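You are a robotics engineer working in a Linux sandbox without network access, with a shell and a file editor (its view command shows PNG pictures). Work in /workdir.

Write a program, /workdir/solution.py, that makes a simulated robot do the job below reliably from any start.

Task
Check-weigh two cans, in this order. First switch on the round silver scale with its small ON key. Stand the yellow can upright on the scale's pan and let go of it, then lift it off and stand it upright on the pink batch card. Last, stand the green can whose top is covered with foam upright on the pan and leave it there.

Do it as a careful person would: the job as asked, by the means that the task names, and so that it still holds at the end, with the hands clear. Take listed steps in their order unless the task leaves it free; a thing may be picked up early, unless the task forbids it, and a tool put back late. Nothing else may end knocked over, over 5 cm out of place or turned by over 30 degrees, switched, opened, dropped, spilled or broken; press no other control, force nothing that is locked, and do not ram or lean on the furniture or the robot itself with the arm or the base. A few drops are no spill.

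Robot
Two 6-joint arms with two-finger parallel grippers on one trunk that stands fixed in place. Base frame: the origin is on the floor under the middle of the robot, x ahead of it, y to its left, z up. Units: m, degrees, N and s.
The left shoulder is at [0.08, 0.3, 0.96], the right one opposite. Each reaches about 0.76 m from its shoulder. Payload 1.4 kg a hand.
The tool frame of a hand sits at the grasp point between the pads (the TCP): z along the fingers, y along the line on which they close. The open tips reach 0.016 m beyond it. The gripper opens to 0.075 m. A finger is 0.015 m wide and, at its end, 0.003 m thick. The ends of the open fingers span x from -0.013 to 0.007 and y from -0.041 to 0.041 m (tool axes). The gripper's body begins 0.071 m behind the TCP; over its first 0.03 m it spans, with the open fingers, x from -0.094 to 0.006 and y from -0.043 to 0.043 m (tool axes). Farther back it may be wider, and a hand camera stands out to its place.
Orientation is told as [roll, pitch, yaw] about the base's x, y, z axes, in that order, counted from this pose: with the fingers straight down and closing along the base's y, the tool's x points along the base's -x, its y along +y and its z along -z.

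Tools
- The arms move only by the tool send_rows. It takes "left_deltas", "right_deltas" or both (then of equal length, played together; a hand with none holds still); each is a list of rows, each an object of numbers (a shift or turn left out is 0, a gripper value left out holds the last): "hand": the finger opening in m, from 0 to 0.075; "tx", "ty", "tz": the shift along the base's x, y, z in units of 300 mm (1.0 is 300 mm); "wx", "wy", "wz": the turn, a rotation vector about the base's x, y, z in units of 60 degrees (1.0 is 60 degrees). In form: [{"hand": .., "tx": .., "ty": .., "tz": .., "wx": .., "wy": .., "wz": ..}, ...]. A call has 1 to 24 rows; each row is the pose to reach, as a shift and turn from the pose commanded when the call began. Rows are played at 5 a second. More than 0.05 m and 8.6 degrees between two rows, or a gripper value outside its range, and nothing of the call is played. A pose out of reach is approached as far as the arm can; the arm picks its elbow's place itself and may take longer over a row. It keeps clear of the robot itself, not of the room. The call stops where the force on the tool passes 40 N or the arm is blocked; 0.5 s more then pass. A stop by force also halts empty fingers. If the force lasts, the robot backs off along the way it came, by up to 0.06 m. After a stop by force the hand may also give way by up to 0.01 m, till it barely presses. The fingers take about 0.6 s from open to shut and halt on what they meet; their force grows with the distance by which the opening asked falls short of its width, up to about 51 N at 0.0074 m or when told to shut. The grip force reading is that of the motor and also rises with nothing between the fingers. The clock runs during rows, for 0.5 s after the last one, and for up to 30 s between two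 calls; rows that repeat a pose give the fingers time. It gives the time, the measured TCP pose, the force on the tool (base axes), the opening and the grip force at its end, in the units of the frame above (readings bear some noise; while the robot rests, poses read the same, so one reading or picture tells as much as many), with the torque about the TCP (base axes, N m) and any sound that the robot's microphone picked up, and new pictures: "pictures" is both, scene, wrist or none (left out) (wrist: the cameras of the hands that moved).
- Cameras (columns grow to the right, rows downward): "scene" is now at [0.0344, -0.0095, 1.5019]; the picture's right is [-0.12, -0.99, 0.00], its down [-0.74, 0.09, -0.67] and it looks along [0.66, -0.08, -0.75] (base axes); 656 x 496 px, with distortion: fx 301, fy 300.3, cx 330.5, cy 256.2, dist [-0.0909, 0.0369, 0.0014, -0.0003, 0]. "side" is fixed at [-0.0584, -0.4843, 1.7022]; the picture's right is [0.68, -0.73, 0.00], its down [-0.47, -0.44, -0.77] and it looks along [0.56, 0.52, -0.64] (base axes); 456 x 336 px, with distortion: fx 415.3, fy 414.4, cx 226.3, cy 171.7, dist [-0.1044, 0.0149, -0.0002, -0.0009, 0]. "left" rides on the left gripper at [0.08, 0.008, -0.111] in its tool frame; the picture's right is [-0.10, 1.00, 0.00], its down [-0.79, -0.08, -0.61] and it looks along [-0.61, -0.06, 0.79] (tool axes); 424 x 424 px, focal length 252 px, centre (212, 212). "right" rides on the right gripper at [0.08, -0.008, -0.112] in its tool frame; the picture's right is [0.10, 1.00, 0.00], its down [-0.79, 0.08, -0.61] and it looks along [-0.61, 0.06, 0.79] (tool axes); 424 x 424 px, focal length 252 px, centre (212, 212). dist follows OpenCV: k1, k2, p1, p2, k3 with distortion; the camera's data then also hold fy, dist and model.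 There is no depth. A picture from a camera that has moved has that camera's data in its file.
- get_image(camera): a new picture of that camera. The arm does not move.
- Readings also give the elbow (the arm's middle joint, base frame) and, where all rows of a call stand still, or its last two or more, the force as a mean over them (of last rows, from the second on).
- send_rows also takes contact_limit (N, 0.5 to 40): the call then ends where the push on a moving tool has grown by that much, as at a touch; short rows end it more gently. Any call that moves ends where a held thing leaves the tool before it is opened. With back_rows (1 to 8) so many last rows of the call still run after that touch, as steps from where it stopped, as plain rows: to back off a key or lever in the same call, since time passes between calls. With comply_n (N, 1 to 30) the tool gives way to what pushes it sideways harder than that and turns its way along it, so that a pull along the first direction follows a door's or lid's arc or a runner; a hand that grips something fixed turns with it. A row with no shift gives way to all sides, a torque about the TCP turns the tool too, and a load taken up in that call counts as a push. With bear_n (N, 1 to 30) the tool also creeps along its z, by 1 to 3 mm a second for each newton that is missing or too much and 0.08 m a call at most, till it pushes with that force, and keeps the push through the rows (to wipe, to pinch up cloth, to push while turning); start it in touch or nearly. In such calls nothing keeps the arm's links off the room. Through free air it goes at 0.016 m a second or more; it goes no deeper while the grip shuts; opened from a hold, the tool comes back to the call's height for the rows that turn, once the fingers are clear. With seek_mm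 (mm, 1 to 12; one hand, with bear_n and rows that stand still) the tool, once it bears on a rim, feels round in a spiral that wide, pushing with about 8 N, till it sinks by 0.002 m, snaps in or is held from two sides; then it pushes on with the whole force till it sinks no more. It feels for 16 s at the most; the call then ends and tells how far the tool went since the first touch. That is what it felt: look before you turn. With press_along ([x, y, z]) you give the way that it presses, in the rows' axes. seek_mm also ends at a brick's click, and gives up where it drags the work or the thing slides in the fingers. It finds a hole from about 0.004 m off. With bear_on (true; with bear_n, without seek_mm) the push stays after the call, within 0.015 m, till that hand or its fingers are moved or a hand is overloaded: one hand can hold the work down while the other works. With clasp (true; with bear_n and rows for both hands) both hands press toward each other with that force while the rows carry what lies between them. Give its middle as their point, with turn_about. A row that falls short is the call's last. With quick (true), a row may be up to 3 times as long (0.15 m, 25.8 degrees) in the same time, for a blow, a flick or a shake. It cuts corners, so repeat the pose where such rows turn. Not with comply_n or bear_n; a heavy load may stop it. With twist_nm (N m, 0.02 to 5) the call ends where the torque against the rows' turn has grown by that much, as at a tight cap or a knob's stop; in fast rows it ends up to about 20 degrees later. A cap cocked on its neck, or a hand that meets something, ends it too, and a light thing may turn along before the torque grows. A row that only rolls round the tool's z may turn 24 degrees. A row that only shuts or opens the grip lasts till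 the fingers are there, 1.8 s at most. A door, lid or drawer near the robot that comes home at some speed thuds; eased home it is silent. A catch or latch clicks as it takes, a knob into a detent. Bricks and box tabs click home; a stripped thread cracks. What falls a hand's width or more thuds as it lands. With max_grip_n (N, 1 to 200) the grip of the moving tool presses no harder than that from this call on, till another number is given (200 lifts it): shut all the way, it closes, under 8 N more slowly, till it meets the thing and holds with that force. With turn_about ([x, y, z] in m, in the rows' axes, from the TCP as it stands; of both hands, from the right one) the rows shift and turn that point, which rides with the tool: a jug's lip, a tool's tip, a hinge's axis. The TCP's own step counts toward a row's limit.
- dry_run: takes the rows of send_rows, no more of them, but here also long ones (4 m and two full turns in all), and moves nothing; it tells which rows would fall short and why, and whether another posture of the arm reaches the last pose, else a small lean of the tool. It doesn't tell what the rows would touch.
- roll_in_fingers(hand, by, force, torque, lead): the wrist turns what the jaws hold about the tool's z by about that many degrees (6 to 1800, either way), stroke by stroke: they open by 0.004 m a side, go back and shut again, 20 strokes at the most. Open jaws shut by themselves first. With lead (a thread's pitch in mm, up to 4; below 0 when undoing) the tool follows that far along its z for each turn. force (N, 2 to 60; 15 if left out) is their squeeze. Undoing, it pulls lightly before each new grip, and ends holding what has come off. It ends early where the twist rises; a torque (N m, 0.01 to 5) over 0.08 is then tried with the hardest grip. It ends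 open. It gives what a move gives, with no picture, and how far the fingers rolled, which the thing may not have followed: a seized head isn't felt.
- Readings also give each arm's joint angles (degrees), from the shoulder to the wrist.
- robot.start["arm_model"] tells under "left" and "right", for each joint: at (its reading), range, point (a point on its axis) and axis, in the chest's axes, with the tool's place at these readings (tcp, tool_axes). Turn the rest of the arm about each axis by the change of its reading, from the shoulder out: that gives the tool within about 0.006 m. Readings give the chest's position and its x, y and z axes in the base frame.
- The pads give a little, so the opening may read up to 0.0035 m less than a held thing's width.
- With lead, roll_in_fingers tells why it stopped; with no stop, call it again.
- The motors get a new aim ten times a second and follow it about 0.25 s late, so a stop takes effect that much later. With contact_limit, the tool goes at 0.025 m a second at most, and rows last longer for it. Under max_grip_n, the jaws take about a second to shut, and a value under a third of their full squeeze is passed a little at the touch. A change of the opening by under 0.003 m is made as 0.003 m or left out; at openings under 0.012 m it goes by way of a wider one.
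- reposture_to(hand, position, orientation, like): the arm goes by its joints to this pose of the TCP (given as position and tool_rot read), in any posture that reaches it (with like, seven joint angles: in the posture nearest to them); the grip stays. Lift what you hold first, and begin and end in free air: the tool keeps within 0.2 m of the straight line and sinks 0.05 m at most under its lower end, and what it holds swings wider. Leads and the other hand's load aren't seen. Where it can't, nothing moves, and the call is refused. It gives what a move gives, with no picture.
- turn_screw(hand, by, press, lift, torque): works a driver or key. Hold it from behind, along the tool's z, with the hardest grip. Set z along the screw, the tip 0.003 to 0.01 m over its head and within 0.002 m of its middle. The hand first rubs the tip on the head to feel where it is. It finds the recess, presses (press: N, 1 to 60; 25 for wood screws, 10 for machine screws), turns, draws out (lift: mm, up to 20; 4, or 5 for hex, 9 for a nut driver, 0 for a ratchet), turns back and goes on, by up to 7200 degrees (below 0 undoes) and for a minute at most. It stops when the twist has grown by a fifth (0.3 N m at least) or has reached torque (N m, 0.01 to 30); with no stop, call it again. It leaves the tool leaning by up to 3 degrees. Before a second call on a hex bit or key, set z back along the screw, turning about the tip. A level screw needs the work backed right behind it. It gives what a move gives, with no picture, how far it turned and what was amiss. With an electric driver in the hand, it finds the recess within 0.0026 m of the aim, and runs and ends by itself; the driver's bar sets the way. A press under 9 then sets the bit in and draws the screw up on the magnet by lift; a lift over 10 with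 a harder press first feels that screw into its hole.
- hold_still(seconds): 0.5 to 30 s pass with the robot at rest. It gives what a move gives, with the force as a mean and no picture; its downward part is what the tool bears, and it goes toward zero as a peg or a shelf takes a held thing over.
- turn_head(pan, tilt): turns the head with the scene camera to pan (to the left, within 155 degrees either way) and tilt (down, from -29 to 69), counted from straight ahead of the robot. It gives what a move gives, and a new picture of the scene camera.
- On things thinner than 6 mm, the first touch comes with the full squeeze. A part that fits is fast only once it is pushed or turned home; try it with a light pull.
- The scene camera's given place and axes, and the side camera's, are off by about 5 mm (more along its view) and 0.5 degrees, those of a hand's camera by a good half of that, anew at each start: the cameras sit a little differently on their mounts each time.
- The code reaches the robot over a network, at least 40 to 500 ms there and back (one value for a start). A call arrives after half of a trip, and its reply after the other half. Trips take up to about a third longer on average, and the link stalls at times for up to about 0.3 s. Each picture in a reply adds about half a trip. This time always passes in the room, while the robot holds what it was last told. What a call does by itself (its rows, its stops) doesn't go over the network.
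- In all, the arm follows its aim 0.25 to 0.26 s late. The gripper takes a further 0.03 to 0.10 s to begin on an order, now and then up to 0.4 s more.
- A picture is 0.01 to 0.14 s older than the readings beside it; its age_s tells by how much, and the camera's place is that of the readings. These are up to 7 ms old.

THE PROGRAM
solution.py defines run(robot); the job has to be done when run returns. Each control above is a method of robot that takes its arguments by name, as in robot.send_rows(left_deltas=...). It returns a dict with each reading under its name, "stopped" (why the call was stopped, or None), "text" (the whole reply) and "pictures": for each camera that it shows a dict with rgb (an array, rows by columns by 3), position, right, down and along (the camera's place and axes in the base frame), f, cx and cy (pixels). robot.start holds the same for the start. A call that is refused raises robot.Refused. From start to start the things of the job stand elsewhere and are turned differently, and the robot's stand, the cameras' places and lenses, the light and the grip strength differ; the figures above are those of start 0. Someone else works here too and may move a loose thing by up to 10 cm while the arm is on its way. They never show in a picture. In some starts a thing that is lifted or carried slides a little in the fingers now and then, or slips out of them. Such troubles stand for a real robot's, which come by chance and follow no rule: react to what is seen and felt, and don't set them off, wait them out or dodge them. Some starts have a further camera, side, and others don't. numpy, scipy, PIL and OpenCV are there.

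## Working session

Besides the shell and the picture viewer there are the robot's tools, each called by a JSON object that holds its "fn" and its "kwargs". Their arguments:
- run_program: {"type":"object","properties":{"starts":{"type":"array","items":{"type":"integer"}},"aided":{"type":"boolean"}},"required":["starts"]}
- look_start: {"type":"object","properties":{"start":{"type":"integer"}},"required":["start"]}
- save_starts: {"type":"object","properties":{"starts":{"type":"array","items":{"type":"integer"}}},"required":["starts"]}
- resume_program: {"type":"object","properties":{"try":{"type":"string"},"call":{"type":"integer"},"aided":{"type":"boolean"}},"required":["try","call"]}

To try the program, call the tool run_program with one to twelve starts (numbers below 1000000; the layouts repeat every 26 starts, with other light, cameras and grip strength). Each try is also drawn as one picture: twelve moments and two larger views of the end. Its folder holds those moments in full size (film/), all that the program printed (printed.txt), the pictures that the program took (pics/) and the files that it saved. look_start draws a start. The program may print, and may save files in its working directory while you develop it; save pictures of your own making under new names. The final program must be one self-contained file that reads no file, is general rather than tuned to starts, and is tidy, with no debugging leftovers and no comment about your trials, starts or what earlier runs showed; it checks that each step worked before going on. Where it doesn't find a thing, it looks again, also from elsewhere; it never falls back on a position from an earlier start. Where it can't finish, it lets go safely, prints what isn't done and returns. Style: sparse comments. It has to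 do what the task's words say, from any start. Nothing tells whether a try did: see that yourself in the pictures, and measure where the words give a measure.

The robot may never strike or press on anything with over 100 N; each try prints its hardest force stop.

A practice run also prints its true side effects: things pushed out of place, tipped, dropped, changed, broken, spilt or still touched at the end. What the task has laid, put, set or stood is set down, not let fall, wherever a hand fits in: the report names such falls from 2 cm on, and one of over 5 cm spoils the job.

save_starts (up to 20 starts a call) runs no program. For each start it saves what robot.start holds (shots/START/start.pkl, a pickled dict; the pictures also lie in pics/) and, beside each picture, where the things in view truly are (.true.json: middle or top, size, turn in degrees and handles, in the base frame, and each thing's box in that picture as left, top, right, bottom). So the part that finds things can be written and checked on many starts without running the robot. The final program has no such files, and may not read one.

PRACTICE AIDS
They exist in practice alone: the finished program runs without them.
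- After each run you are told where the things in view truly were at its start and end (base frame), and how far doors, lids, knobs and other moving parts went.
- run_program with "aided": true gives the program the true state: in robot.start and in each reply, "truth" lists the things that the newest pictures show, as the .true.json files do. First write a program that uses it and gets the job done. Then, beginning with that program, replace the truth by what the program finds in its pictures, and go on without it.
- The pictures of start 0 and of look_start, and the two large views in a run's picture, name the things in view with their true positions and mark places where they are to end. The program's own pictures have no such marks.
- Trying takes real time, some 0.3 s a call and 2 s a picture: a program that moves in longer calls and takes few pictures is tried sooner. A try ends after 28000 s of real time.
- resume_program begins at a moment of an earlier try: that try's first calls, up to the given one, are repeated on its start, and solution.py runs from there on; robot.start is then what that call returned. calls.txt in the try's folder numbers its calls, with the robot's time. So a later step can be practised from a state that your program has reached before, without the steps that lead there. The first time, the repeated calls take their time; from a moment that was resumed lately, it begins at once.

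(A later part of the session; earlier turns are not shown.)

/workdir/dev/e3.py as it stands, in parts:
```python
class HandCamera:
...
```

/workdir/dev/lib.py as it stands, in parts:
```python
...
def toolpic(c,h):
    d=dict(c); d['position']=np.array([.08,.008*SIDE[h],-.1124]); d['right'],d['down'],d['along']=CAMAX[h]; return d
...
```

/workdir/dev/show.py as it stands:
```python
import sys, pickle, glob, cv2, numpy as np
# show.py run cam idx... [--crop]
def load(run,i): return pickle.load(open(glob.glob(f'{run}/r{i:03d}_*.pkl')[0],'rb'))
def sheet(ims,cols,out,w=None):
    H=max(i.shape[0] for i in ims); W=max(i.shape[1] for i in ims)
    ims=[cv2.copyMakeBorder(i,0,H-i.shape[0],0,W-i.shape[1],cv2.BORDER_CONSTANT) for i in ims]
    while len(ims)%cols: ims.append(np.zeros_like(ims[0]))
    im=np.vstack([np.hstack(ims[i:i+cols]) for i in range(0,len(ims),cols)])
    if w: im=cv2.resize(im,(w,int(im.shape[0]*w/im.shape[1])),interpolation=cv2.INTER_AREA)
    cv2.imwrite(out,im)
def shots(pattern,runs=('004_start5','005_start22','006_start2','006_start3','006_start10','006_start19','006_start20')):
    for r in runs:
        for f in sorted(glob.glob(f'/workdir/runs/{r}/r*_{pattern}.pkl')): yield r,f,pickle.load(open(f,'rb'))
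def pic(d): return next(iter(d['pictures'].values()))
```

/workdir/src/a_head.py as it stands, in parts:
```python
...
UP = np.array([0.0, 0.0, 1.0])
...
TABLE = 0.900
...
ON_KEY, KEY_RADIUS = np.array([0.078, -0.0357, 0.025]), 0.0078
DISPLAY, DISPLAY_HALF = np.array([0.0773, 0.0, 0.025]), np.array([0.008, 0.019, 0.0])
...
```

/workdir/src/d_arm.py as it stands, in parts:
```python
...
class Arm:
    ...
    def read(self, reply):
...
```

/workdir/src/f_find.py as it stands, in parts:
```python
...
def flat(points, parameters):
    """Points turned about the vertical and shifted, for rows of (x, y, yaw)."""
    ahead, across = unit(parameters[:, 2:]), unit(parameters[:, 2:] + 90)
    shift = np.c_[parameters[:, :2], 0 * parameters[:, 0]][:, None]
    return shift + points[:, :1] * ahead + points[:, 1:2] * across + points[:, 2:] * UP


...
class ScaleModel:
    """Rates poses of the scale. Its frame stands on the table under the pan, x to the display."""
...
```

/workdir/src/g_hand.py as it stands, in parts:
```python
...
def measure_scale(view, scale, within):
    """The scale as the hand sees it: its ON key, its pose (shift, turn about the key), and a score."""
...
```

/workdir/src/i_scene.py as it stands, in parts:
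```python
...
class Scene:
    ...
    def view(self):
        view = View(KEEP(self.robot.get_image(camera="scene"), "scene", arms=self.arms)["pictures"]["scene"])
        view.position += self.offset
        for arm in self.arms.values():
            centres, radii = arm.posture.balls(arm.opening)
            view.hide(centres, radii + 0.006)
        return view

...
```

```bash
cd /workdir; cat src/e_view.py src/f_find.py
```

```text
# ---------------------------------------------------------------- pictures

def search(score, start, spread, first=2000, size=80, rounds=45):
    """The best parameters near start, and their score, by differential evolution."""
    rng = np.random.default_rng(0)
    pool = start + spread * rng.uniform(-1, 1, (first, len(start)))
    value = score(pool)
    best = np.argsort(-value)[:size]
    pool, value = pool[best], value[best]
    for turn in range(rounds):
        leaders = np.argsort(-value)[rng.integers(max(3, size // 2 - turn), size=size)]
        a, b = pool[rng.integers(size, size=(2, size))]
        fresh = pool[leaders] + rng.uniform(0.1, 0.8, (size, 1)) * (a - b)
        fresh_value = score(fresh)
        better = fresh_value > value
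        pool[better], value[better] = fresh[better], fresh_value[better]
    return pool[value.argmax()], value.max()


def sample(image, pixels):
    flat = pixels.reshape(-1, 2).astype(np.float32)
    rows = np.resize(flat, (len(flat) // 512 + 1, 512, 2))
    found = cv2.remap(image, rows, None, cv2.INTER_LINEAR).reshape(-1, *image.shape[2:])
    return found[:len(flat)].reshape(pixels.shape[:-1] + image.shape[2:])


def polyline(corners, parts):
    """Points along the legs between the corners, and the legs' directions."""
    corners = np.asarray(corners, float)
    legs = np.repeat(np.diff(corners, axis=0), parts, 0)
    t = np.concatenate([(np.arange(n) + 0.5) / n for n in np.broadcast_to(parts, len(corners) - 1)])
    points = np.repeat(corners[:-1], parts, 0) + t[:, None] * legs
    return points, legs / np.linalg.norm(legs, axis=1, keepdims=True)


def placed(points, parameters):
    """Points turned about the origin and shifted, for rows of (x, y, z, rotation vector)."""
    turns = Rotation.from_rotvec(parameters[:, 3:], degrees=True).as_matrix()
    return points @ turns.transpose(0, 2, 1) + parameters[:, None, :3]


class View:
    """A picture and its camera. Colours are logs: brightness, red/green and blue/green."""

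    def __init__(self, picture):
        self.position = np.array(picture["position"], float)
        self.axes = np.array([picture[key] for key in ("right", "down", "along")], float)
        self.focal = picture["f"], picture.get("fy", picture["f"])
        self.centre = picture["cx"], picture["cy"]
        self.dist = [float(k) for k in picture.get("dist", np.zeros(5))]
        self.rgb = rgb = cv2.GaussianBlur(picture["rgb"].astype(np.float32), (0, 0), 0.7)
        red, green, blue = np.log(rgb + 4).transpose(2, 0, 1)
        self.colour = np.dstack([(red + green + blue) / 3, red - green, blue - green])
        grey = (np.abs(self.colour[..., 1:]).max(-1) < 0.25) & (rgb.max(-1) < 240) & (rgb.min(-1) > 25)
        self.colour -= np.median(self.colour[grey], 0) if grey.any() else 0
        self.colour[rgb.min(-1) > 232, 1:] = 0
        self.exposed = (rgb.max(-1) < 247).astype(np.float32)
        self.clear = np.ones(rgb.shape[:2], np.float32)
        self.slopes = {}

    def pixels(self, points):
        local = (points - self.position).astype(np.float32) @ self.axes.T.astype(np.float32)
        depth = local[..., 2].clip(0.01)
        x, y = local[..., 0] / depth, local[..., 1] / depth
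        if any(self.dist):
            k1, k2, p1, p2, _ = self.dist
            r = np.minimum(x * x + y * y, 3)
            k = 1 + r * (k1 + k2 * r)
            x, y = (x * k + 2 * p1 * x * y + p2 * (r + 2 * x * x),
                    y * k + 2 * p2 * x * y + p1 * (r + 2 * y * y))
        return np.stack([self.focal[0] * x + self.centre[0], self.focal[1] * y + self.centre[1]], -1)

    def at(self, image, points):
        return sample(image, self.pixels(points))

    def hide(self, centres, radii):
        """Leave the picture behind these balls out of account."""
        depths = (centres - self.position) @ self.axes[2]
        for pixel, radius, depth in zip(self.pixels(centres), radii, depths):
            if depth > 0.05 and np.abs(pixel).max() < 2000:
                size = self.focal[0] * radius / depth
                cv2.circle(self.clear, tuple(int(p) for p in pixel), int(size + 1), 0, -1)

    def across(self, points, ahead):
        """Pixels of points on a curve, and its normals there, from points just ahead on it."""
        pixels = self.pixels(points)
        step = self.pixels(ahead) - pixels
        step /= np.hypot(step[..., :1], step[..., 1:]) + 1e-9
        return pixels, step[..., ::-1] * np.float32([1, -1])

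    def edges(self, pixels, normals, blur=1.0, full=0.06):
        """How clearly an edge runs through each pixel, from 0 to 1."""
        if blur not in self.slopes:
            smooth = cv2.GaussianBlur(self.colour * np.float32([0.7, 1, 1]), (0, 0), blur)
            gx, gy = (cv2.Sobel(smooth, -1, *order, scale=blur / 8) for order in ((1, 0), (0, 1)))
            self.slopes[blur] = np.dstack([dot(gx, gx), dot(gx, gy), dot(gy, gy)])
        xx, xy, yy = np.moveaxis(sample(self.slopes[blur], pixels), -1, 0)
        nx, ny = normals[..., 0], normals[..., 1]
        normal = (xx * nx * nx + 2 * xy * nx * ny + yy * ny * ny).clip(0)
        strength = np.sqrt((normal - 3 * (xx + yy - normal)).clip(0))
        return strength / (strength + full)

# ---------------------------------------------------------------- finding things

def ramp(value, low, high):
    return ((value - low) / (high - low)).clip(0, 1)


def paint(view, name):
    """How much each pixel looks like the named colour, from 0 to 1."""
    light, red, blue = np.moveaxis(view.colour, -1, 0)
    if name == "yellow":
        return ramp(-blue - 2.2 * red.clip(0.05), 0.08, 0.26) * ramp(red, -0.08, -0.02)
    if name == "blue":
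        return ramp(blue - red, 0.42, 0.62) * ramp(blue, 0.22, 0.32)
    if name == "purple":
        return ramp(red, 0.03, 0.1) * ramp(blue - 0.6 * red, -0.07, 0) * ramp(light, 0.4, 0)
    if name == "pink":
        return ramp(red, 0.07, 0.16) * ramp(blue - 0.15 * red, -0.02, 0.03) * ramp(light, -0.4, -0.1)
    if name == "green":
        return ramp(red, -0.05, -0.11) * ramp(blue, 0.03, -0.01) * ramp(blue, -0.2, -0.12) * view.exposed
    cream = ramp(blue, -0.015, -0.045) * ramp(blue, -0.2, -0.14) * ramp(red, 0.09, 0.05) * view.exposed
    if name == "foam":
        grain = cv2.medianBlur(np.abs(light - cv2.GaussianBlur(light, (0, 0), 2)), 5)
        return cream * ramp(grain, 0.02, 0.04)
    return cream


def ring(radius, height, angles):
    return np.asarray(radius)[..., None] * unit(angles) + np.asarray(height)[..., None] * UP


def seen_mean(values, seen):
    """The mean over the points in sight; with few of them it tends to zero."""
    return dot(values, seen) / (seen.sum(-1) + 0.15 * seen.shape[-1]) * 1.15


class CanModel:
    """Rates places of a can in one picture; a place is the middle of the can's foot."""

    def __init__(self, view, colour, close_up=False):
        self.view = view
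        names = ["yellow", "blue"] if colour == "yellow" else ["green", "purple", "foam" if close_up else "cream"]
        paints = [paint(view, name) for name in names]
        self.own = np.max(paints, 0)
        if close_up:
            self.own = cv2.morphologyEx(cv2.medianBlur(self.own, 3), cv2.MORPH_CLOSE, np.ones((9, 9)))
        self.maps = np.dstack([paints[0], self.own, view.clear])

    def facing(self, feet):
        towards = self.view.position - feet
        return (np.degrees(np.arctan2(towards[:, 1], towards[:, 0]))[:, None],
                np.degrees(np.arccos(CAN_RADIUS / np.hypot(*towards[:, :2].T).clip(0.04)))[:, None])

    def colours(self, feet):
        """The share of the can's colours on its side, less that beside it."""
        bearing, half = self.facing(feet)
        turn, height = (a.ravel() for a in np.meshgrid(np.linspace(-0.75, 0.75, 5),
                                                       np.linspace(0.02, 0.135, 6)))
        side = feet[:, None] + ring(CAN_RADIUS, height, bearing + half * turn)
        main, own, seen = np.moveaxis(self.view.at(self.maps, side), -1, 0)
        beside = feet[:, None] + ring(0.043, height[::2], bearing + half * np.resize([1, -1], 15))
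        spill = self.view.at(self.own, beside).mean(1)
        return seen_mean(own, seen) * ramp(seen_mean(main, seen), 0, 0.1) - 0.4 * spill

    def outline(self, feet):
        """Points round the can's outline, and points just ahead of them."""
        bearing, half = self.facing(feet)
        heights, arc = np.linspace(0.012, 0.14, 16), np.linspace(-60, 60, 8)
        top = 180 - arc if self.view.position[2] > feet[0, 2] + 0.2 else arc
        return [np.concatenate([ring(CAN_RADIUS, heights + step / 1000, bearing + half),
                                ring(CAN_RADIUS, heights - step / 1000, bearing - half),
                                ring(LID_RADIUS + 0.001, CAN_HEIGHT,
                                     bearing + top + step * np.sign(top[0])),
                                ring(CAN_RADIUS - 0.002, 0.004, bearing + arc + step)], 1)
                for step in (0, 2)]

    def edges(self, feet, leans=None, blur=1.0, spill=0.3):
        points, ahead = (p if leans is None else p @ leans for p in self.outline(feet))
        pixels, normals = self.view.across(feet[:, None] + points, feet[:, None] + ahead)
        outside, inside = (sample(self.own, pixels + way * 2.5 * blur * normals) for way in (-1, 1))
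        clarity = 0.7 * self.view.edges(pixels, normals, blur) + 0.15 * inside - spill * outside
        return seen_mean(clarity, sample(self.view.clear, pixels))


def foam(view, feet):
    """How creamy the tops of cans at these places are, from 0 to 1; bare lids are neutral."""
    top = feet[:, None] + ring(np.resize([0.008, 0.018], 18), CAN_HEIGHT, np.arange(0, 360, 20.0))
    cream = paint(view, "cream") * ramp(view.colour[..., 1], -0.06, -0.03)
    return seen_mean(view.at(cream, top), view.at(view.clear * view.exposed, top))


def grid(middle, within, step):
    """Places on a level square."""
    x, y = (np.arange(m - w, m + w, step) for m, w in zip(middle, np.broadcast_to(within, 2)))
    return np.stack(np.meshgrid(x, y, middle[2]), -1).reshape(-1, 3)


def peaks(places, value, least, most):
    """The best places, no nearer to each other than two cans can stand."""
    value, found = value.copy(), []
    while value.max() > least and len(found) < most:
        found.append(places[value.argmax()])
        value[np.linalg.norm(places - found[-1], axis=1) < 0.056] = 0
    return found


def find_can(view, colour, middle, within):
    """The yellow or the foam-topped green can in a head picture: its foot, and a score."""
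    model, feet = CanModel(view, colour), grid(middle, within, 0.007)

    def topped(places):
        return ramp(foam(view, places), 0.3, 0.7) if colour == "green" else np.ones(len(places))

    def rate(xy):
        places = np.c_[xy, np.full(len(xy), middle[2])]
        return model.edges(places) + 0.3 * model.colours(places)

    best = None, 0.0
    for first in peaks(feet, model.colours(feet) * topped(feet), 0.25, 3):
        xy, score = search(rate, first[:2], np.array([0.025, 0.015]), 400, 20, 14)
        foot = np.r_[xy, middle[2]]
        if score > best[1] and topped(foot[None])[0] > 0.5:
            best = foot, score
    return best


def find_lids(view, middle, within):
    """The feet of green cans with bare lids, also where they hide each other's sides."""
    model, feet = CanModel(view, "green"), grid(middle, within, 0.004)
    bearing, _ = model.facing(feet)
    green = model.maps[..., 0]
    collar = view.at(green, feet[:, None] + ring(0.031, 0.143, bearing + np.linspace(-70, 70, 7))).mean(1)
    feet, collar = feet[collar > 0.3], collar[collar > 0.3]
    if not len(feet):
        return []
    angles = np.arange(0, 360, 18.0)
    lid = view.at(green, feet[:, None] + ring(0.02, CAN_HEIGHT, angles)).mean(1)
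    rim = view.edges(*view.across(*(feet[:, None] + ring(LID_RADIUS, CAN_HEIGHT, angles + step)
                                    for step in (0, 2)))).mean(1)
    return peaks(feet, rim * collar * (1 - 2 * lid), 0.2, 12)


def flat(points, parameters):
    """Points turned about the vertical and shifted, for rows of (x, y, yaw)."""
    ahead, across = unit(parameters[:, 2:]), unit(parameters[:, 2:] + 90)
    shift = np.c_[parameters[:, :2], 0 * parameters[:, 0]][:, None]
    return shift + points[:, :1] * ahead + points[:, 1:2] * across + points[:, 2:] * UP


def blobs(view, image, height, smooth, least, most=4):
    """The strongest patches of an image, as places on a level plane."""
    x, y = np.meshgrid(np.arange(0.25, 0.95, 0.003), np.arange(-0.9, 0.9, 0.003))
    level = view.at(image, np.dstack([x, y, 0 * x + height]))
    level = cv2.GaussianBlur(level, (0, 0), smooth / 0.003) - cv2.GaussianBlur(level, (0, 0), smooth / 0.001)
    peaks = (level == ndimage.maximum_filter(level, 9)) & (level > least)
    return np.c_[x[peaks], y[peaks]][np.argsort(-level[peaks])[:most]]


def find_board(view, middle):
    """How far ahead the wooden board at the back of the table begins."""
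    _, red, blue = np.moveaxis(view.colour, -1, 0)
    wood = ramp(red, 0.14, 0.2) * ramp(blue, -0.1, -0.18)
    x, y = np.meshgrid(middle[0] + np.arange(0, 0.4, 0.003), middle[1] + np.arange(-0.1, 0.4, 0.02))
    hits = view.at(wood, np.dstack([x, y, 0 * x + TABLE])) > 0.5
    return np.median(np.where(hits, x, x.max()).min(1))


def find_card(view):
    """The pink card in a head picture: (x, y, yaw), and the share of it that shows."""
    pink = paint(view, "pink")
    maps = np.dstack([pink, (pink - 0.3) * np.maximum(view.clear, pink)])
    x, y = np.meshgrid(np.linspace(-0.48, 0.48, 25), np.linspace(-0.467, 0.467, 15))
    sheet = np.c_[np.c_[x.ravel(), y.ravel()] * CARD_SIZE, np.full(x.size, TABLE + 0.002)]
    fits = [search(lambda p: view.at(maps[..., 1], flat(sheet, p)).mean(1), np.r_[xy, 0],
                   np.array([0.055, 0.055, 90]), 800, 30, 20)
            for xy in blobs(view, pink, TABLE, 0.015, 0.12, 3)]
    if not fits:
        return None, 0.0
    card, _ = max(fits, key=lambda fit: fit[1])
    return card, view.at(pink, flat(sheet, card[None])).mean()


def circle(centre, radius, count):
    angles = np.arange(count) * 360 / count
    return centre + radius * unit(angles), unit(angles + 90)


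def rectangle(centre, half):
    return polyline(centre + half * [[1, 1, 0], [-1, 1, 0], [-1, -1, 0], [1, -1, 0], [1, 1, 0]], [3, 5, 3, 5])


class ScaleModel:
    """Rates poses of the scale. Its frame stands on the table under the pan, x to the display."""

    def __init__(self, view):
        self.view = view
        self.greenness = -view.colour[..., 1] - view.colour[..., 2]
        keys = [ON_KEY, ON_KEY * [1, -1, 1]]
        curves = [circle(PAN_HEIGHT * UP, PAN_RADIUS, 32), rectangle(DISPLAY, DISPLAY_HALF),
                  *(circle(key, KEY_RADIUS, 8) for key in keys)]
        points, directions = (np.concatenate(part) for part in zip(*curves))
        patches = [rectangle(DISPLAY, DISPLAY_HALF + [d, d, 0]) for d in (-0.003, 0.003)]
        patches += [circle(key, radius, 4) for radius in (0.004, 0.012) for key in keys]
        self.points = np.concatenate([points, points + 0.001 * directions, *(p for p, _ in patches)])

    def rate(self, points, blur=1.0):
        view, light = self.view, self.view.colour[..., 0]
        curve, ahead, glass, frame, keys, round_keys = np.split(points, [64, 128, 144, 160, 168], 1)
        pixels, normals = view.across(curve, ahead)
        edges = seen_mean(view.edges(pixels, normals, blur), sample(view.clear, pixels))
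        green = ramp(view.at(self.greenness, glass) - view.at(self.greenness, frame), 0, 0.12)
        dark = ramp(view.at(light, round_keys) - view.at(light, keys), 0, 0.4)
        return (edges + 0.3 * seen_mean(green, view.at(view.clear, glass))
                + 0.15 * seen_mean(dark, view.at(view.clear, keys)))


def find_scale(view, middle, within):
    """The scale, with nothing on its pan, in a head picture: (x, y, yaw), and a score."""
    model, places = ScaleModel(view), grid(middle, within, 0.004)
    light, red, blue = np.moveaxis(view.colour, -1, 0)
    rough = np.abs(cv2.GaussianBlur(light, (0, 0), 1) - cv2.GaussianBlur(light, (0, 0), 2))
    plain = ramp(np.maximum(np.abs(red - 0.02), np.abs(blue)), 0.11, 0.06) * ramp(rough, 0.06, 0.015)
    table = np.maximum(ramp(blue - red, 0.06, 0.14) * ramp(red, -0.02, -0.06), 1 - view.exposed)
    angles = np.arange(0, 360, 15.0)
    disc, round_it = ring(np.resize([0.02, 0.045, 0.045], 24), PAN_HEIGHT, angles), ring(0.125, 0.0, angles)
    body = [unit(angles + step) * BODY_HALF + BODY + TABLE * UP for step in (0, 1)]
    places = places[view.at(cv2.blur(plain, (9, 9)), places + PAN_HEIGHT * UP) > 0.4]
    if not len(places):
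        return None, 0.0

    def setting(where):
        return view.at(plain, where[:, None] + disc).mean(1) * ramp(
            view.at(table, where[:, None] + round_it).mean(1), -0.3, 0.3)

    def rate(p):
        outline = view.edges(*view.across(*(flat(points, p) for points in body)), blur=1.5).mean(1)
        return (model.rate(flat(model.points + TABLE * UP, p)) + 0.5 * outline
                + 0.5 * setting(np.c_[p[:, :2], np.full(len(p), TABLE)]) - 0.5)

    rim = [places[:, None] + ring(PAN_RADIUS, PAN_HEIGHT, angles + step) for step in (0, 1)]
    pixels, normals = view.across(*rim)
    value = seen_mean(view.edges(pixels, normals), sample(view.clear, pixels)) * setting(places)
    fits = [search(rate, np.r_[place[:2], 0], np.array([0.008, 0.008, 180]), 2500, 40, 20)
            for place in peaks(places, value, 0.08, 5)]
    return max(fits, key=lambda fit: fit[1], default=(None, 0.0))
```

```bash
cd /workdir; cat src/g_hand.py; cat dev/lib.py dev/mock.py; ls; ls runs | tail -30
```

```text
# ---------------------------------------------------------------- the hand cameras

FINGER = np.array([(-0.035, 0, -0.03), (-0.011, 0, 0.009), (0.0075, 0, 0.012), (0.0075, 0.002, 0.012),
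                   (0.0084, 0.006, -0.0155), (0.007, 0.02, -0.045), (0.007, 0.025, -0.06),
                   (-0.06, 0, -0.06)])


class HandCamera:
    """A hand's camera. The fingers in its pictures tell where it really sits."""

    def __init__(self, picture, position, axes):
        view = View(picture)
        self.place, self.axes = (view.position - position) @ axes, view.axes @ axes
        self.shift, self.sureness = np.zeros(3), 0.0

    def view(self, picture, opening):
        """The picture without the gripper, and the tool's position and axes as it was taken."""
        view = View(picture)
        axes = view.axes.T @ self.axes
        position = view.position - axes @ self.place
        if opening > 0.06:
            self.calibrate(view, position, axes, opening)
        view.position -= axes @ self.shift
        for side in (1, -1):
            finger = view.pixels(position + (FINGER + [0, opening / 2, 0]) * [1, side, 1] @ axes.T)
            cv2.fillPoly(view.clear, [finger.round().astype(np.int32)], 0)
        view.clear[280:] = 0
        view.clear = cv2.erode(view.clear, np.ones((7, 7)))
        return view, position, axes

    def calibrate(self, view, position, axes, opening):
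        points, directions = polyline(FINGER[:6] + [0, opening / 2, 0], [8, 2, 2, 7, 7])
        points, directions = (np.r_[p, p * [1, -1, 1]] for p in (points, directions))
        outward = 1.5 * np.repeat([1, -1], len(points) // 2)[:, None]

        def rate(shifts):
            moved = position + (points + shifts[:, None]) @ axes.T
            pixels, normals = view.across(moved, moved + 0.002 * directions @ axes.T)
            outside, inside = (sample(view.colour[..., 0], pixels + way * outward * normals)
                               for way in (1, -1))
            return np.tanh((outside - inside) / 0.6).mean(1) - 0.01 * dot(shifts, shifts) / 0.005 ** 2

        shift, sureness = search(rate, np.zeros(3), np.full(3, 0.009), 1500, 30, 25)
        if sureness > max(0.5, self.sureness):
            self.shift, self.sureness = shift, sureness


def measure_scale(view, scale, within):
    """The scale as the hand sees it: its ON key, its pose (shift, turn about the key), and a score."""
    model = ScaleModel(view)
    key = flat(ON_KEY[None] + TABLE * UP, scale[None])[0, 0]
    points = flat(model.points + TABLE * UP, scale[None])[0] - key
    spread = np.array([within, within, 0.015, 5, 5, 6])

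    def rate(blur):
        return lambda p: model.rate(key + placed(points, p), blur) - 0.012 * dot(p / spread, p / spread)

    rough, _ = search(rate(2.5), np.zeros(6), spread, 5000, 100, 30)
    pose, score = search(rate(1.0), rough, np.array([0.005, 0.005, 0.005, 3, 3, 3]), 1000, 60, 40)
    return key + pose[:3], key + placed(points, pose[None])[0], score


def measure_can(view, colour, foot, within):
    """The can as the hand sees it: the middle of its top, its axis, and a score."""
    model, pivot = CanModel(view, colour, close_up=True), 0.1 * UP
    feet = grid(foot, within, 0.006)
    feet = feet[np.linalg.norm((feet - view.position)[:, :2], axis=1) > 0.07]
    spread = np.array([0.015, 0.015, 0.014, 6, 6])

    def posed(p):
        leans = Rotation.from_rotvec(np.c_[p[:, 3:], 0 * p[:, 0]], degrees=True).as_matrix().transpose(0, 2, 1)
        return p[:, :3] + pivot - pivot @ leans, leans

    def rate(blur):
        def score(p):
            places, leans = posed(p)
            odd = (p[:, 2:] - [foot[2], 0, 0]) / spread[2:]
            astray = ramp(np.linalg.norm(p[:, :2] - foot[:2], axis=1), 0.015, 0.04)
            return (model.edges(places, leans, blur, 0.7) + 0.2 * model.colours(places)
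                    - 0.015 * dot(odd, odd) - 0.06 * astray)
        return score

    nearness = 0.1 / np.linalg.norm((feet - view.position)[:, :2], axis=1)
    fits = []
    for first in [foot, *peaks(feet, (model.colours(feet) - 0.3) * nearness, 0, 2)]:
        rough, _ = search(rate(2.5), np.r_[first, 0, 0], spread, 3000, 60, 10)
        fits.append(search(rate(1.2), rough, 0.5 * spread, 1500, 60, 35))
    pose, score = max(fits, key=lambda fit: fit[1])
    (place,), (lean,) = posed(pose[None])
    return place + CAN_HEIGHT * lean[2], lean[2], score
import sys; sys.path.insert(0,'/workdir/dev')
import glob as _g
from show import *; from cam import *; from kin import read_pose
def SAY(*a): pass
def LOG(*a): pass
def KEEP(r,*a,**k): return r
def NOTE(*a,**k): pass
for _f in sorted(_g.glob('/workdir/src/*.py')): exec(compile(open(_f).read(),_f,'exec'))
np.set_printoptions(precision=4, suppress=True, linewidth=200)
ALL=[x.split('/')[-1] for x in sorted(_g.glob('/workdir/runs/00[456]*'))]
CAMAX={'left':np.array([[-0.0978,0.9952,0.0007],[-0.7865,-0.0768,-0.6128],[-0.6098,-0.0604,0.7902]]),'right':np.array([[0.0972,0.9953,0.0011],[-0.7864,0.0775,-0.6128],[-0.61,0.0587,0.7902]])}
def toolpic(c,h):
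    d=dict(c); d['position']=np.array([.08,.008*SIDE[h],-.1124]); d['right'],d['down'],d['along']=CAMAX[h]; return d
def dots(im,px,col,k=1):
    for x,y in np.reshape(px,(-1,2)):
        if abs(x)<3000 and abs(y)<3000: cv2.circle(im,(int(round((x+.5)*k-.5)),int(round((y+.5)*k-.5))),1,col,-1)
"""kinematic mock: checks row limits and reach"""
import pickle, json, glob, numpy as np, runpy, sys, os, time
from scipy.spatial.transform import Rotation as Ro
class Refused(Exception): pass
class Mock:
    Refused=Refused
    def __init__(s,k,ns):
        s.ns=ns; s.start=pickle.load(open(f'/workdir/shots/{k}/start.pkl','rb'))
        s.truth=[t for f in glob.glob(f'/workdir/shots/{k}/pics/*.true.json') for t in json.load(open(f))['things']]
        s.start['truth']=s.truth; s.st=dict(s.start); s.t=0; s.calls=0
        s.P={h:(np.array(s.start[h+'_position']),Ro.from_euler('xyz',s.start[h+'_tool_rot'],degrees=True).as_matrix()*[-1,1,-1]) for h in ('left','right')}
    def reply(s,text=''):
        r=dict(s.st); r['t']=s.t; r['text']=text; s.calls+=1
        for h,(p,R) in s.P.items():
            r[h+'_position']=list(p); r[h+'_tool_rot']=list(Ro.from_matrix(R*[-1,1,-1]).as_euler('xyz',degrees=True))
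        return r
    def send_rows(s,left_deltas=None,right_deltas=None,**kw):
        text=''
        for h,rows in (('left',left_deltas),('right',right_deltas)):
            if not rows: continue
            if not 1<=len(rows)<=24: raise Refused('rows')
            p0,R0=s.P[h]; p,R=p0,R0
            for r in rows:
                p1=p0+.3*np.array([r.get(k,0) for k in ('tx','ty','tz')]); R1=Ro.from_rotvec(60*np.array([r.get(k,0) for k in ('wx','wy','wz')]),degrees=True).as_matrix()@R0
                if np.linalg.norm(p1-p)>.05 or np.degrees(Ro.from_matrix(R1@R.T).magnitude())>8.6: raise Refused('step')
                P=s.ns['Posture'](h,p1,R1); q,m=P.angles,P.spare_reach
                if m<0 or (q<s.ns['JOINT_LOW']).any() or (q>s.ns['JOINT_HIGH']).any(): text='out of reach'; print('   OUT OF REACH',h,p1,q.round(),m); break
                p,R=p1,R1
                if 'hand' in r: s.st[h+'_gripper_width']=r['hand']
            s.P[h]=(p,R); s.t+=.2*len(rows)+.7
        return s.reply(text)
    def get_image(s,camera): return s.reply()
    def turn_head(s,pan,tilt): return s.reply()
    def hold_still(s,seconds): s.t+=seconds; return s.reply()
if __name__=='__main__':
    os.makedirs('/tmp/mock',exist_ok=True); os.chdir('/tmp/mock')
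    for k in map(int,sys.argv[1:]):
        ns=runpy.run_path('/workdir/solution.py'); m=Mock(k,ns); t=time.time(); ns['run'](m); print(k,'ok',round(m.t),m.calls,'cpu',round(time.time()-t,1))
dev
pics
runs
shots
solution.py
src
start0
003_start0
004_start5
005_start10
005_start16
005_start19
005_start2
005_start20
005_start22
005_start3
005_start30
006_start10
006_start19
006_start2
006_start20
006_start3
007_start0
008_start0
009_start0
010_start1
010_start2
010_start3
010_start4
010_start5
010_start6
011_start6
012_start6
013_start6
014_start6
015_start6
```

```bash
cd /workdir; cat runs/010_start6/log.txt | cut -c1-260 | tail -60; echo; cat dev/e3.py
```

```text
  card [0.7013 0.0691 2.1328] 0.9898
board 0.7731 card [0.7013 0.0691 2.1328]
   pic 3 scene 
search yellow [0.542  0.1969 0.9   ] 0.7364
search green [0.6487 0.2246 0.9   ] 0.6094
search scale [  0.6584  -0.1035 -48.8128] 0.9252 row [[0.498, -0.152], [0.49, -0.224]]
  card [0.7009 0.0687 0.392 ] 0.9926
board 0.7754 card [0.7009 0.0687 0.392 ]
press right [  0.6738  -0.1902   0.9369  25.      40.     -70.    ] 0.0185
   [16r2] 239 -459 1147 -35 49 0 | res 1 -1 3 0 1 0 | L0.0 F 0 0 -1 w0.0  
right travel [  0.66   -0.197   1.012  25.     40.    -70.   ] least 0.02 5
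   [20r14] 473 -335 1126 -2 43 -43 | res 2 0 0 0 0 0 | L0.0 F -4 0 -2 w0.0  
   [23r13] 659 -197 1018 25 41 -70 | res 1 1 -6 0 -1 0 | L0.0 F -9 -2 -3 w0.0  
   pic 4 right 
key [ 0.6754 -0.1901  0.9294] [-0.0075 -0.0043  0.0044] 0.9201
   [26r12] 670 -196 980 35 37 -81 | res 0 -1 -4 1 0 1 | L0.0 F -1 0 1 w0.0  
   pic 5 right 
key [ 0.6759 -0.1987  0.9311] [ 0.0004 -0.0086  0.0061] 0.7357
   [28r4] 668 -205 947 36 36 -79 | res 1 -1 10 0 1 -1 | L0.0 F 9 1 2 w0.0  
   [29r3] 668 -205 959 35 37 -80 | res 1 -2 10 0 1 0 | L0.0 F 7 1 0 w0.0  
   pic 6 right 
key [ 0.6762 -0.1986  0.9307] [ 0.0007 -0.0085  0.0057] 0.7911
goal [  0.669   -0.2057   0.9431  35.      37.5    -80.    ]
   [31r5] 670 -205 945 35 38 -80 | res -1 -2 6 0 1 0 | L0.0 F 9 2 2 w0.0  ['heard: click']
   [34r10] 667 -206 942 35 37 -80 | res 2 -1 9 -1 1 -1 | L-6.0 F 2 1 5 w0.0  ['heard: click']
   [36r7] 668 -206 972 35 38 -80 | res 1 -1 -1 0 0 0 | L0.0 F -7 -1 -2 w0.0  
   [37r5] 657 -213 994 36 37 -79 | res 1 -2 7 0 1 -1 | L0.0 F -3 0 -2 w0.0  
   pic 7 right 
right travel [  0.24  -0.46   1.15 -35.    50.     0.  ] least 0.02 5
   [42r15] 523 -298 1120 6 55 -32 | res -1 -1 3 -1 1 0 | L0.0 F 4 0 2 w0.0  
   [45r15] 242 -462 1147 -35 50 0 | res -2 2 3 0 0 0 | L0.0 F 2 0 -2 w0.0  
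   [47r2] 241 -461 1148 -35 50 0 | res -1 1 2 0 0 0 | L0.0 F 0 1 -2 w74.9  
   pic 8 scene 
  see yellow [0.5358 0.193  0.9   ] 0.74 None 0.0
  see green [0.6412 0.2204 0.9   ] 0.62 None 0.0
  card [0.6936 0.0645 0.7199] 0.993
== move yellow pan right [ 0.5358  0.193   1.022  46.0175 85.      0.    ] None 0.0248
right travel [ 0.477  0.132  1.022 46.017 85.     0.   ] least 0.032 2
   [51r15] 358 -166 1089 5 68 0 | res 0 2 -3 0 0 0 | L0.0 F 0 0 1 w74.9  
   [54r15] 476 127 1022 45 85 0 | res 0 5 0 1 0 0 | L0.0 F -4 -4 0 w74.9  
   pic 9 right 
can [0.5259 0.2053 0.917 ] [ 0.0535 -0.075   0.9957] 0.76 aim [ 0.5324  0.1962  1.034  46.3351 85.0101  3.6461]
   [57r7] 501 162 1039 47 86 3 | res -1 3 -4 0 -1 0 | L0.0 F -4 -5 -1 w74.9  
   [58r2] 499 163 1036 47 85 4 | res -1 2 -6 0 -1 0 | L0.0 F -2 -3 0 w74.9  
   pic 10 right 
can [0.5254 0.2058 0.9159] [ 0.0548 -0.0807  0.9952] 0.73 aim [ 0.5321  0.196   1.034  46.3524 85.0112  3.8451]
   [60r5] 515 180 1034 47 85 4 | res 1 2 -6 0 -1 0 | L0.0 F -4 -5 0 w74.9  
   pic 11 right 
can [0.5252 0.2033 0.9152] [ 0.0598 -0.0759  0.9953] 0.68 aim [ 0.5325  0.194   1.034  46.3533 85.0113  3.8557]
   [62r4] 532 195 1035 47 85 4 | res 2 2 -7 0 -1 0 | L0.0 F -5 -5 -1 w74.9  
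   [63r4] 532 195 1035 46 85 4 | res 2 1 -7 0 -1 0 | L0.0 F -4 -3 0 w65.0  
   pic 12 right pilsn [537, 191, 979] 1
  in hand [-0.1  1.9 30.4] 0.62
beyond -0.0011 0.004
carry [[0.532, 0.195, 1.06, 46.181], [0.561, 0.158, 1.065, 54.59], [0.609, 0.084, 1.059, 63.528], [0.624, 0.007, 1.091, 65.953], [0.651, -0.109, 1.094, 73.01]] 0.0223
   [67r9] 533 194 1036 46 85 4 | res 0 1 -1 0 0 0 | L4.8 F 0 0 0 w64.7 STOP ['stops so far: 1', 'stopped in row 9 (right hand): the arm was blocked; the commanded pose is now the measured one']
   pic 13 scene 
  see yellow [0.5342 0.193  0.9   ] 0.57 None 0.0
  see green [0.6446 0.222  0.9   ] 0.57 None 0.0
  card [ 0.6948  0.0622 -0.4708] 0.6954


class HandCamera:
    def __init__(s,*a): s.shift=0
def run(robot):
    robot.start.setdefault("pictures",{}); robot.start["pictures"]=dict(right=None,left=None)
    arm=Arm(robot,"right"); held=arm.pose.copy(); rng=np.random.default_rng(1); D=[]
    def to(pose,load,n,repeat=0,tag='',**o):
        p,A=Posture("right",pose[:3],axes_of(pose)).braced(load)
        w=Rotation.from_matrix(A@arm.aim[1].T).as_rotvec(degrees=True)/60; d=(p-arm.aim[0])/.3
        n=max(n,int(np.linalg.norm(d)*.3/.04)+1,int(np.linalg.norm(w)*60/7)+1)
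        rows=[dict(zip(("tx","ty","tz","wx","wy","wz"),(np.r_[d,w]*min(1,(i+1)/n)).tolist())) for i in range(n+repeat)]
        before=dict(pose0=arm.pose,aim0=pose_of(*arm.aim),q0=arm.reply['right_joint angles'])
        t=arm.reply['t']; arm.read(robot.send_rows(right_deltas=rows,**o)); arm.aim=(p,A)
        s=arm.reply['stopped']
        D.append(dict(before,tag=tag,n=n,repeat=repeat,stop=s,pose=arm.pose,aim=pose_of(p,A),q=arm.reply['right_joint angles'],qa=Posture('right',p,A).angles,F=arm.reply['right_force'],dt=arm.reply['t']-t-.2*len(rows),text=arm.reply['text']))
        if s: arm.aim=(arm.position,arm.axes)
        return not s
    for ep in range(16):
        if ep:
            to(held,0,12,tag='down')
            for L in np.arange(1,12,0.5):
                if not to(held,-L,2,1,tag='sync'): break
        if ep%4==3:
            for L in np.arange(1,12,0.25):
                if not to(held,-L,2,1,tag='press'): break
        if not to(shifted(held,-0.02,0.1),4.8,14,tag='lift'): continue
        for k in range(10):
            p=shifted(held,-0.02,0.1)+rng.uniform(-1,1,6)*[.02,.02,.015,5,0,0]; p[4]=rng.uniform(72,90)
            if not to(p,4.8,int(rng.integers(2,9)),int(rng.integers(0,3)),tag='air'): break
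    _pk.dump(D,open('D.pkl','wb'))
```

```bash
cd /workdir; cat runs/010_start4/log.txt | cut -c1-200 | sed -n 30,110p; cat runs/015_start6/log.txt | cut -c1-250 | tail -40
```

```text
goal [  0.5673  -0.2982   0.938  -15.      20.     -90.    ]
   [27r6] 567 -298 938 -14 20 -89 | res 0 1 -8 -3 0 -2 | L0.0 F 4 1 4 w0.0  ['heard: click']
   [29r7] 567 -298 937 -16 20 -91 | res 0 0 -6 -1 0 -1 | L-6.0 F -6 0 6 w0.0  
   [31r5] 567 -298 950 -17 20 -92 | res 0 0 0 0 0 1 | L0.0 F -7 -2 -3 w0.0  
   [33r7] 553 -297 989 -17 19 -92 | res 0 3 9 2 1 2 | L0.0 F 2 0 -2 w0.0  
   pic 7 right 
right travel [  0.24  -0.46   1.15 -35.    50.     0.  ] least 0.038 5
   [39r22] 240 -460 1151 -35 50 0 | res 1 0 -1 0 0 0 | L0.0 F 1 0 0 w0.0  
   [40r2] 240 -460 1151 -35 50 0 | res 0 0 -1 0 0 0 | L0.0 F 1 -1 2 w75.0  
   pic 8 scene 
  see yellow [0.3872 0.0834 0.9   ] 0.58 None 0.0
  see green [0.5849 0.0913 0.9   ] 0.66 None 0.0
  card [ 0.5868 -0.0433 -0.9617] 0.9956
== move yellow pan right [ 0.3872  0.0834  1.022  39.5164 65.      0.    ] None 0.029
right travel [ 0.322  0.029  1.022 39.516 65.     0.   ] least 0.044 2
   [46r23] 320 24 1018 39 64 0 | res 1 5 4 1 1 0 | L0.0 F -2 -4 -1 w75.0  
   pic 9 right 
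can [0.4062 0.0911 0.8938] [ 0.0026 -0.036   0.9993] 0.71 aim [ 0.4065  0.0868  1.019  40.0662 65.0057  1.3011]
   [49r9] 369 58 1020 40 65 1 | res 2 3 3 0 1 0 | L0.0 F -3 -3 0 w75.0  
   [50r2] 370 57 1020 40 65 1 | res 2 2 2 0 1 0 | L0.0 F -3 -3 -1 w75.0  
   pic 10 right 
can [0.4111 0.0967 0.8993] [ 0.0234 -0.0202  0.9995] 0.86 aim [ 0.4139  0.0942  1.0212 40.0853 65.0061  1.3463]
   [52r6] 397 83 1026 40 66 2 | res 2 0 -2 0 0 0 | L0.0 F -6 -4 -4 w75.0  
   [53r2] 398 81 1025 40 66 2 | res 1 -1 -5 0 -1 0 | L0.0 F -2 -2 0 w75.0  
   pic 11 right 
can [0.4048 0.0943 0.9   ] [ 0.0239 -0.0301  0.9993] 0.81 aim [ 0.4077  0.0907  1.0219 40.235  65.0097  1.7007]
   [55r3] 406 89 1020 40 65 2 | res 2 1 -2 0 -1 0 | L0.0 F -3 -2 -1 w75.0  
   [56r2] 407 91 1022 40 65 2 | res 3 0 -3 0 0 0 | L0.0 F -4 -2 -3 w75.0  
   [57r4] 408 91 1022 40 65 2 | res 2 0 -3 0 0 0 | L0.0 F 0 0 2 w64.2  
   pic 12 right pilsn [395, 86, 979] 0
  in hand [-1.5  2.3 36.6] 0.76
beyond 0.0205 -0.0071
carry [[0.408, 0.091, 1.047, 40.142], [0.46, 0.037, 1.046, 11.276], [0.501, -0.052, 1.047, -10.171], [0.514, -0.087, 1.078, -26.297], [0.559, -0.231, 1.081, -45.245]] 0.0322
   [61r7] 408 91 1024 40 65 2 | res -1 0 -2 0 0 0 | L4.8 F 0 0 -5 w64.2  
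   [62r5] 407 91 1037 40 64 1 | res -1 -1 9 0 1 0 | L4.8 F 0 -1 -8 w64.2  
   [63r2] 408 92 1044 40 64 1 | res -2 -2 10 0 1 0 | L4.8 F 1 0 -8 w64.2  
   pic 13 right pilsn [396, 87, 998] 1
   [68r19] 496 -50 1059 -9 65 2 | res 3 -1 -2 -1 0 0 | L4.8 F -3 -4 -6 w64.2  
   [72r19] 557 -231 1095 -44 65 2 | res 0 -2 -3 0 0 0 | L4.8 F -4 -2 -6 w64.2  
   [74r3] 559 -231 1087 -45 65 2 | res 0 -2 -7 -1 0 -1 | L4.8 F 1 2 -2 w64.2  
   pic 14 right pilsn [548, -220, 1041] 3
   pic 15 scene 
  see green [0.5794 0.0896 0.9   ] 0.66 None 0.0
  card [ 0.5858 -0.0425  0.4305] 0.973
leave [  0.5595  -0.2312   1.0562 -45.2447  64.6424   1.5183]
   [77r11] 562 -233 1059 -46 66 3 | res -1 0 -18 0 -2 -2 | L4.8 F 4 3 2 w64.2  
   pic 16 right pilsn [552, -223, 1013] 2
   [79r5] 562 -232 1059 -45 66 3 | res -2 0 -7 0 -1 -1 | L0.0 F 0 -1 1 w64.2  
   [80r3] 561 -232 1059 -45 66 2 | res 0 0 0 0 0 0 | L0.0 F 1 0 1 w64.2  
   pic 17 right 
  in hand [-4.3  0.4 34.4] 0.72
   [82r3] 562 -232 1059 -45 66 3 | res 0 0 0 0 0 0 | L0.0 F 0 0 -1 w75.0  
   pic 18 right pilsn [553, -219, 1012] 0
  in hand [-6.5  5.9 35. ] 0.77
   [84r3] 565 -229 1060 -45 66 3 | res 0 1 -1 0 0 0 | L0.0 F -5 -4 -3 w75.0  
   pic 19 right 
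  in hand [-9.   2.5 31.3] 0.77
   [85r2] 566 -227 1060 -45 66 3 | res 1 1 -2 0 0 0 | L0.0 F -3 -4 -3 w75.0  
   [89r14] 513 -173 1098 -45 66 3 | res 0 1 0 0 0 0 | L0.0 F -3 -4 -3 w75.0  
   pic 20 right 
right travel [  0.24  -0.46   1.15 -35.    50.     0.  ] least 0.014 5
   [94r19] 239 -460 1148 -35 50 0 | res 1 0 2 0 0 0 | L0.0 F 0 2 -4 w75.0  
   pic 21 scene 
  see yellow [ 0.5738 -0.2333  0.9   ] 0.62 [ 0.5463 -0.2223  0.934 ] 0.62
  see green [0.5782 0.0902 0.9   ] 0.66 None 0.0
  card [ 0.5866 -0.0452 -0.1086] 0.9968
== move yellow card right [  0.5463  -0.2223   1.056  -45.9166  65.       0.    ] None 0.0289
right travel [  0.487  -0.161   1.056 -45.917  65.      0.   ] least 0.035 5
   [99r19] 483 -165 1056 -46 64 -1 | res 4 4 0 0 1 1 | L0.0 F -4 -4 -1 w75.0  
   pic 22 right 
can [ 0.5672 -0.2293  0.9377] [-0.0225  0.0109  0.9997] 0.83 aim [  0.5645  -0.228    1.0597 -45.756   65.0005   0.38  ]
   [102r8] 532 -190 1061 -46 66 1 | res 3 0 -2 0 0 0 | L0.0 F -4 -3 -2 w75.0  
   [103r2] 534 -192 1058 -46 66 1 | res 0 -1 0 0 -1 0 | L0.0 F 0 1 1 w75.0  
   [104r2] 531 -193 1054 -46 65 0 | res 0 -1 5 0 0 1 | L0.0 F 0 1 -1 w75.0  
   pic 23 right 
can [ 0.5663 -0.2313  0.937 ] [-0.0213  0.007   0.9997] 0.85 aim [  0.5637  -0.2305   1.0589 -45.7225  65.0007   0.4592]
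   [106r5] 549 -214 1059 -46 65 1 | res 0 -2 5 0 0 1 | L0.0 F 4 3 1 w75.0  
   pic 24 right 
can [ 0.5644 -0.2282  0.9352] [-0.0214  0.013   0.9997] 0.85 aim [  0.5618  -0.2266   1.0572 -45.7985  65.0003   0.2794]
   [108r4] 559 -228 1062 -46 65 1 | res 2 0 0 0 0 0 | L0.0 F -4 -1 -2 w75.0  
   [109r2] 561 -227 1061 -46 65 1 | res 2 0 -3 0 0 0 | L0.0 F -5 -3 -4 w75.0  cat: runs/015_start6/log.txt: No such file or directory
```

```bash
cd /workdir; cat dev/show.py; cat > dev/d1.py <<'EOF'
from lib import *
import pickle,glob,re
def handview(f):
    d=pickle.load(open(f,'rb')); h=list(d['arms'])[0]; a=d['arms'][h]
    cam=HandCamera(toolpic(d['pictures'][h],h),np.zeros(3),np.eye(3)); cam.shift=a['shift']; cam.sureness=9
    return cam.view(d['pictures'][h],a['opening'])[0]
if __name__=='__main__':
  rows=[]
  for r in sorted(glob.glob('/workdir/runs/01[0]*'))+['/workdir/runs/009_start0']:
    log=open(r+'/log.txt').read()
    sc=np.array(re.findall(r'search scale \[(.*?)\]',log)[-1].split(),float)
    key=np.array(re.findall(r'key \[(.*?)\]',log)[-1].split(),float)
    sc[:2]+=(key-flat(ON_KEY[None]+TABLE*UP,sc[None])[0,0])[:2]
    row=[]
    for i in (4,5,6,7):
        v=handview(glob.glob(r+'/r%03d_*'%i)[0])
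        k,pts,s=measure_scale(v,sc,0.02)
        M=ScaleModel(v).points
        A=np.linalg.lstsq(np.c_[M,np.ones(len(M))],pts,rcond=None)[0]
        x,y=np.meshgrid(np.linspace(-.012,.012,48),np.linspace(-.024,.024,96),indexing='ij')
        P=np.dstack([x,y,0*x])+DISPLAY
        W=P@A[:3]+A[3]
        im=v.at(v.rgb,W); c=v.at(v.clear,W)
        im=im*(0.6+0.4*c[...,None])
        row.append(cv2.resize(im.clip(0,255).astype(np.uint8),None,fx=2,fy=2,interpolation=cv2.INTER_CUBIC))
        print(r[-10:],i,round(s,2),end='; ')
    print()
    rows.append(np.hstack(row))
  cv2.imwrite('/workdir/pics/disp.png',np.vstack(rows)[...,::-1])
EOF
cd dev; python3 d1.py
```

```text
import sys, pickle, glob, cv2, numpy as np
# show.py run cam idx... [--crop]
def load(run,i): return pickle.load(open(glob.glob(f'{run}/r{i:03d}_*.pkl')[0],'rb'))
def sheet(ims,cols,out,w=None):
    H=max(i.shape[0] for i in ims); W=max(i.shape[1] for i in ims)
    ims=[cv2.copyMakeBorder(i,0,H-i.shape[0],0,W-i.shape[1],cv2.BORDER_CONSTANT) for i in ims]
    while len(ims)%cols: ims.append(np.zeros_like(ims[0]))
    im=np.vstack([np.hstack(ims[i:i+cols]) for i in range(0,len(ims),cols)])
    if w: im=cv2.resize(im,(w,int(im.shape[0]*w/im.shape[1])),interpolation=cv2.INTER_AREA)
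    cv2.imwrite(out,im)
def shots(pattern,runs=('004_start5','005_start22','006_start2','006_start3','006_start10','006_start19','006_start20')):
    for r in runs:
        for f in sorted(glob.glob(f'/workdir/runs/{r}/r*_{pattern}.pkl')): yield r,f,pickle.load(open(f,'rb'))
def pic(d): return next(iter(d['pictures'].values()))Traceback (most recent call last):
  File "/workdir/dev/d1.py", line 16, in <module>
    v=handview(glob.glob(r+'/r%03d_*'%i)[0])
  File "/workdir/dev/d1.py", line 5, in handview
    cam=HandCamera(toolpic(d['pictures'][h],h),np.zeros(3),np.eye(3)); cam.shift=a['shift']; cam.sureness=9
                           ~~~~~~~~~~~~~^^^
KeyError: 'left'
```

View /workdir/pics/disp.png

```text
The path /workdir/pics/disp.png does not exist. Please provide a valid path.
```

```bash
cd /workdir/dev; ls ../runs/010_start2 ../runs/010_start1 | head -70 | tr '\n' ' '; sed -i "s/d=pickle.load(open(f,'rb')); h=list(d\['arms'\])\[0\]/d=pickle.load(open(f,'rb')); h=list(d['pictures'])[0]/; s/    for i in (4,5,6,7):/    i0=[int(f.split('\/')[-1][1:4]) for f in sorted(glob.glob(r+'\/r0*_*.pkl')) if 'scene' not in f][2]\n    for i in range(i0,i0+4):/" d1.py; python3 d1.py
```

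```text
../runs/010_start1: calls.txt film film.png log.txt pics printed.txt r000_left.pkl r001_right.pkl r002_scene.pkl r003_scene.pkl r004_scene.pkl r005_right.pkl r006_right.pkl r007_right.pkl r008_right.pkl r009_scene.pkl r010_right.pkl r011_right.pkl r012_right.pkl r013_right.pkl r014_right.pkl r015_right.pkl r016_scene.pkl r017_right.pkl r018_right.pkl r019_right.pkl r020_right.pkl r021_scene.pkl r022_right.pkl r023_right.pkl r024_right.pkl r025_right.pkl r026_right.pkl r027_right.pkl r028_scene.pkl r029_right.pkl r030_right.pkl r031_right.pkl r032_right.pkl r033_right.pkl r034_scene.pkl r035_left.pkl r036_left.pkl r037_left.pkl r038_left.pkl r039_left.pkl r040_left.pkl r041_scene.pkl r042_left.pkl r043_left.pkl r044_left.pkl r045_left.pkl r046_scene.pkl solution.py  ../runs/010_start2: calls.txt film film.png log.txt pics printed.txt r000_left.pkl r001_right.pkl r002_scene.pkl r003_scene.pkl r004_right.pkl r005_right.pkl r006_right.pkl 010_start1 5 0.98; 010_start1 6 0.97; 010_start1 7 0.93; 010_start1 8 0.97; 
010_start2 4 0.6; 010_start2 5 0.43; 010_start2 6 0.49; 010_start2 7 0.5; 
010_start3 4 0.9; 010_start3 5 0.85; 010_start3 6 0.82; 010_start3 7 0.87; 
010_start4 4 0.99; 010_start4 5 0.96; 010_start4 6 0.89; 010_start4 7 1.0; 
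010_start5 4 0.94; 010_start5 5 0.93; 010_start5 6 0.87; 010_start5 7 0.92; 
010_start6 4 0.92; 010_start6 5 0.75; 010_start6 6 0.8; 010_start6 7 0.71; 
009_start0 4 0.97; 009_start0 5 0.93; 009_start0 6 0.92; 009_start0 7 0.95; 
```

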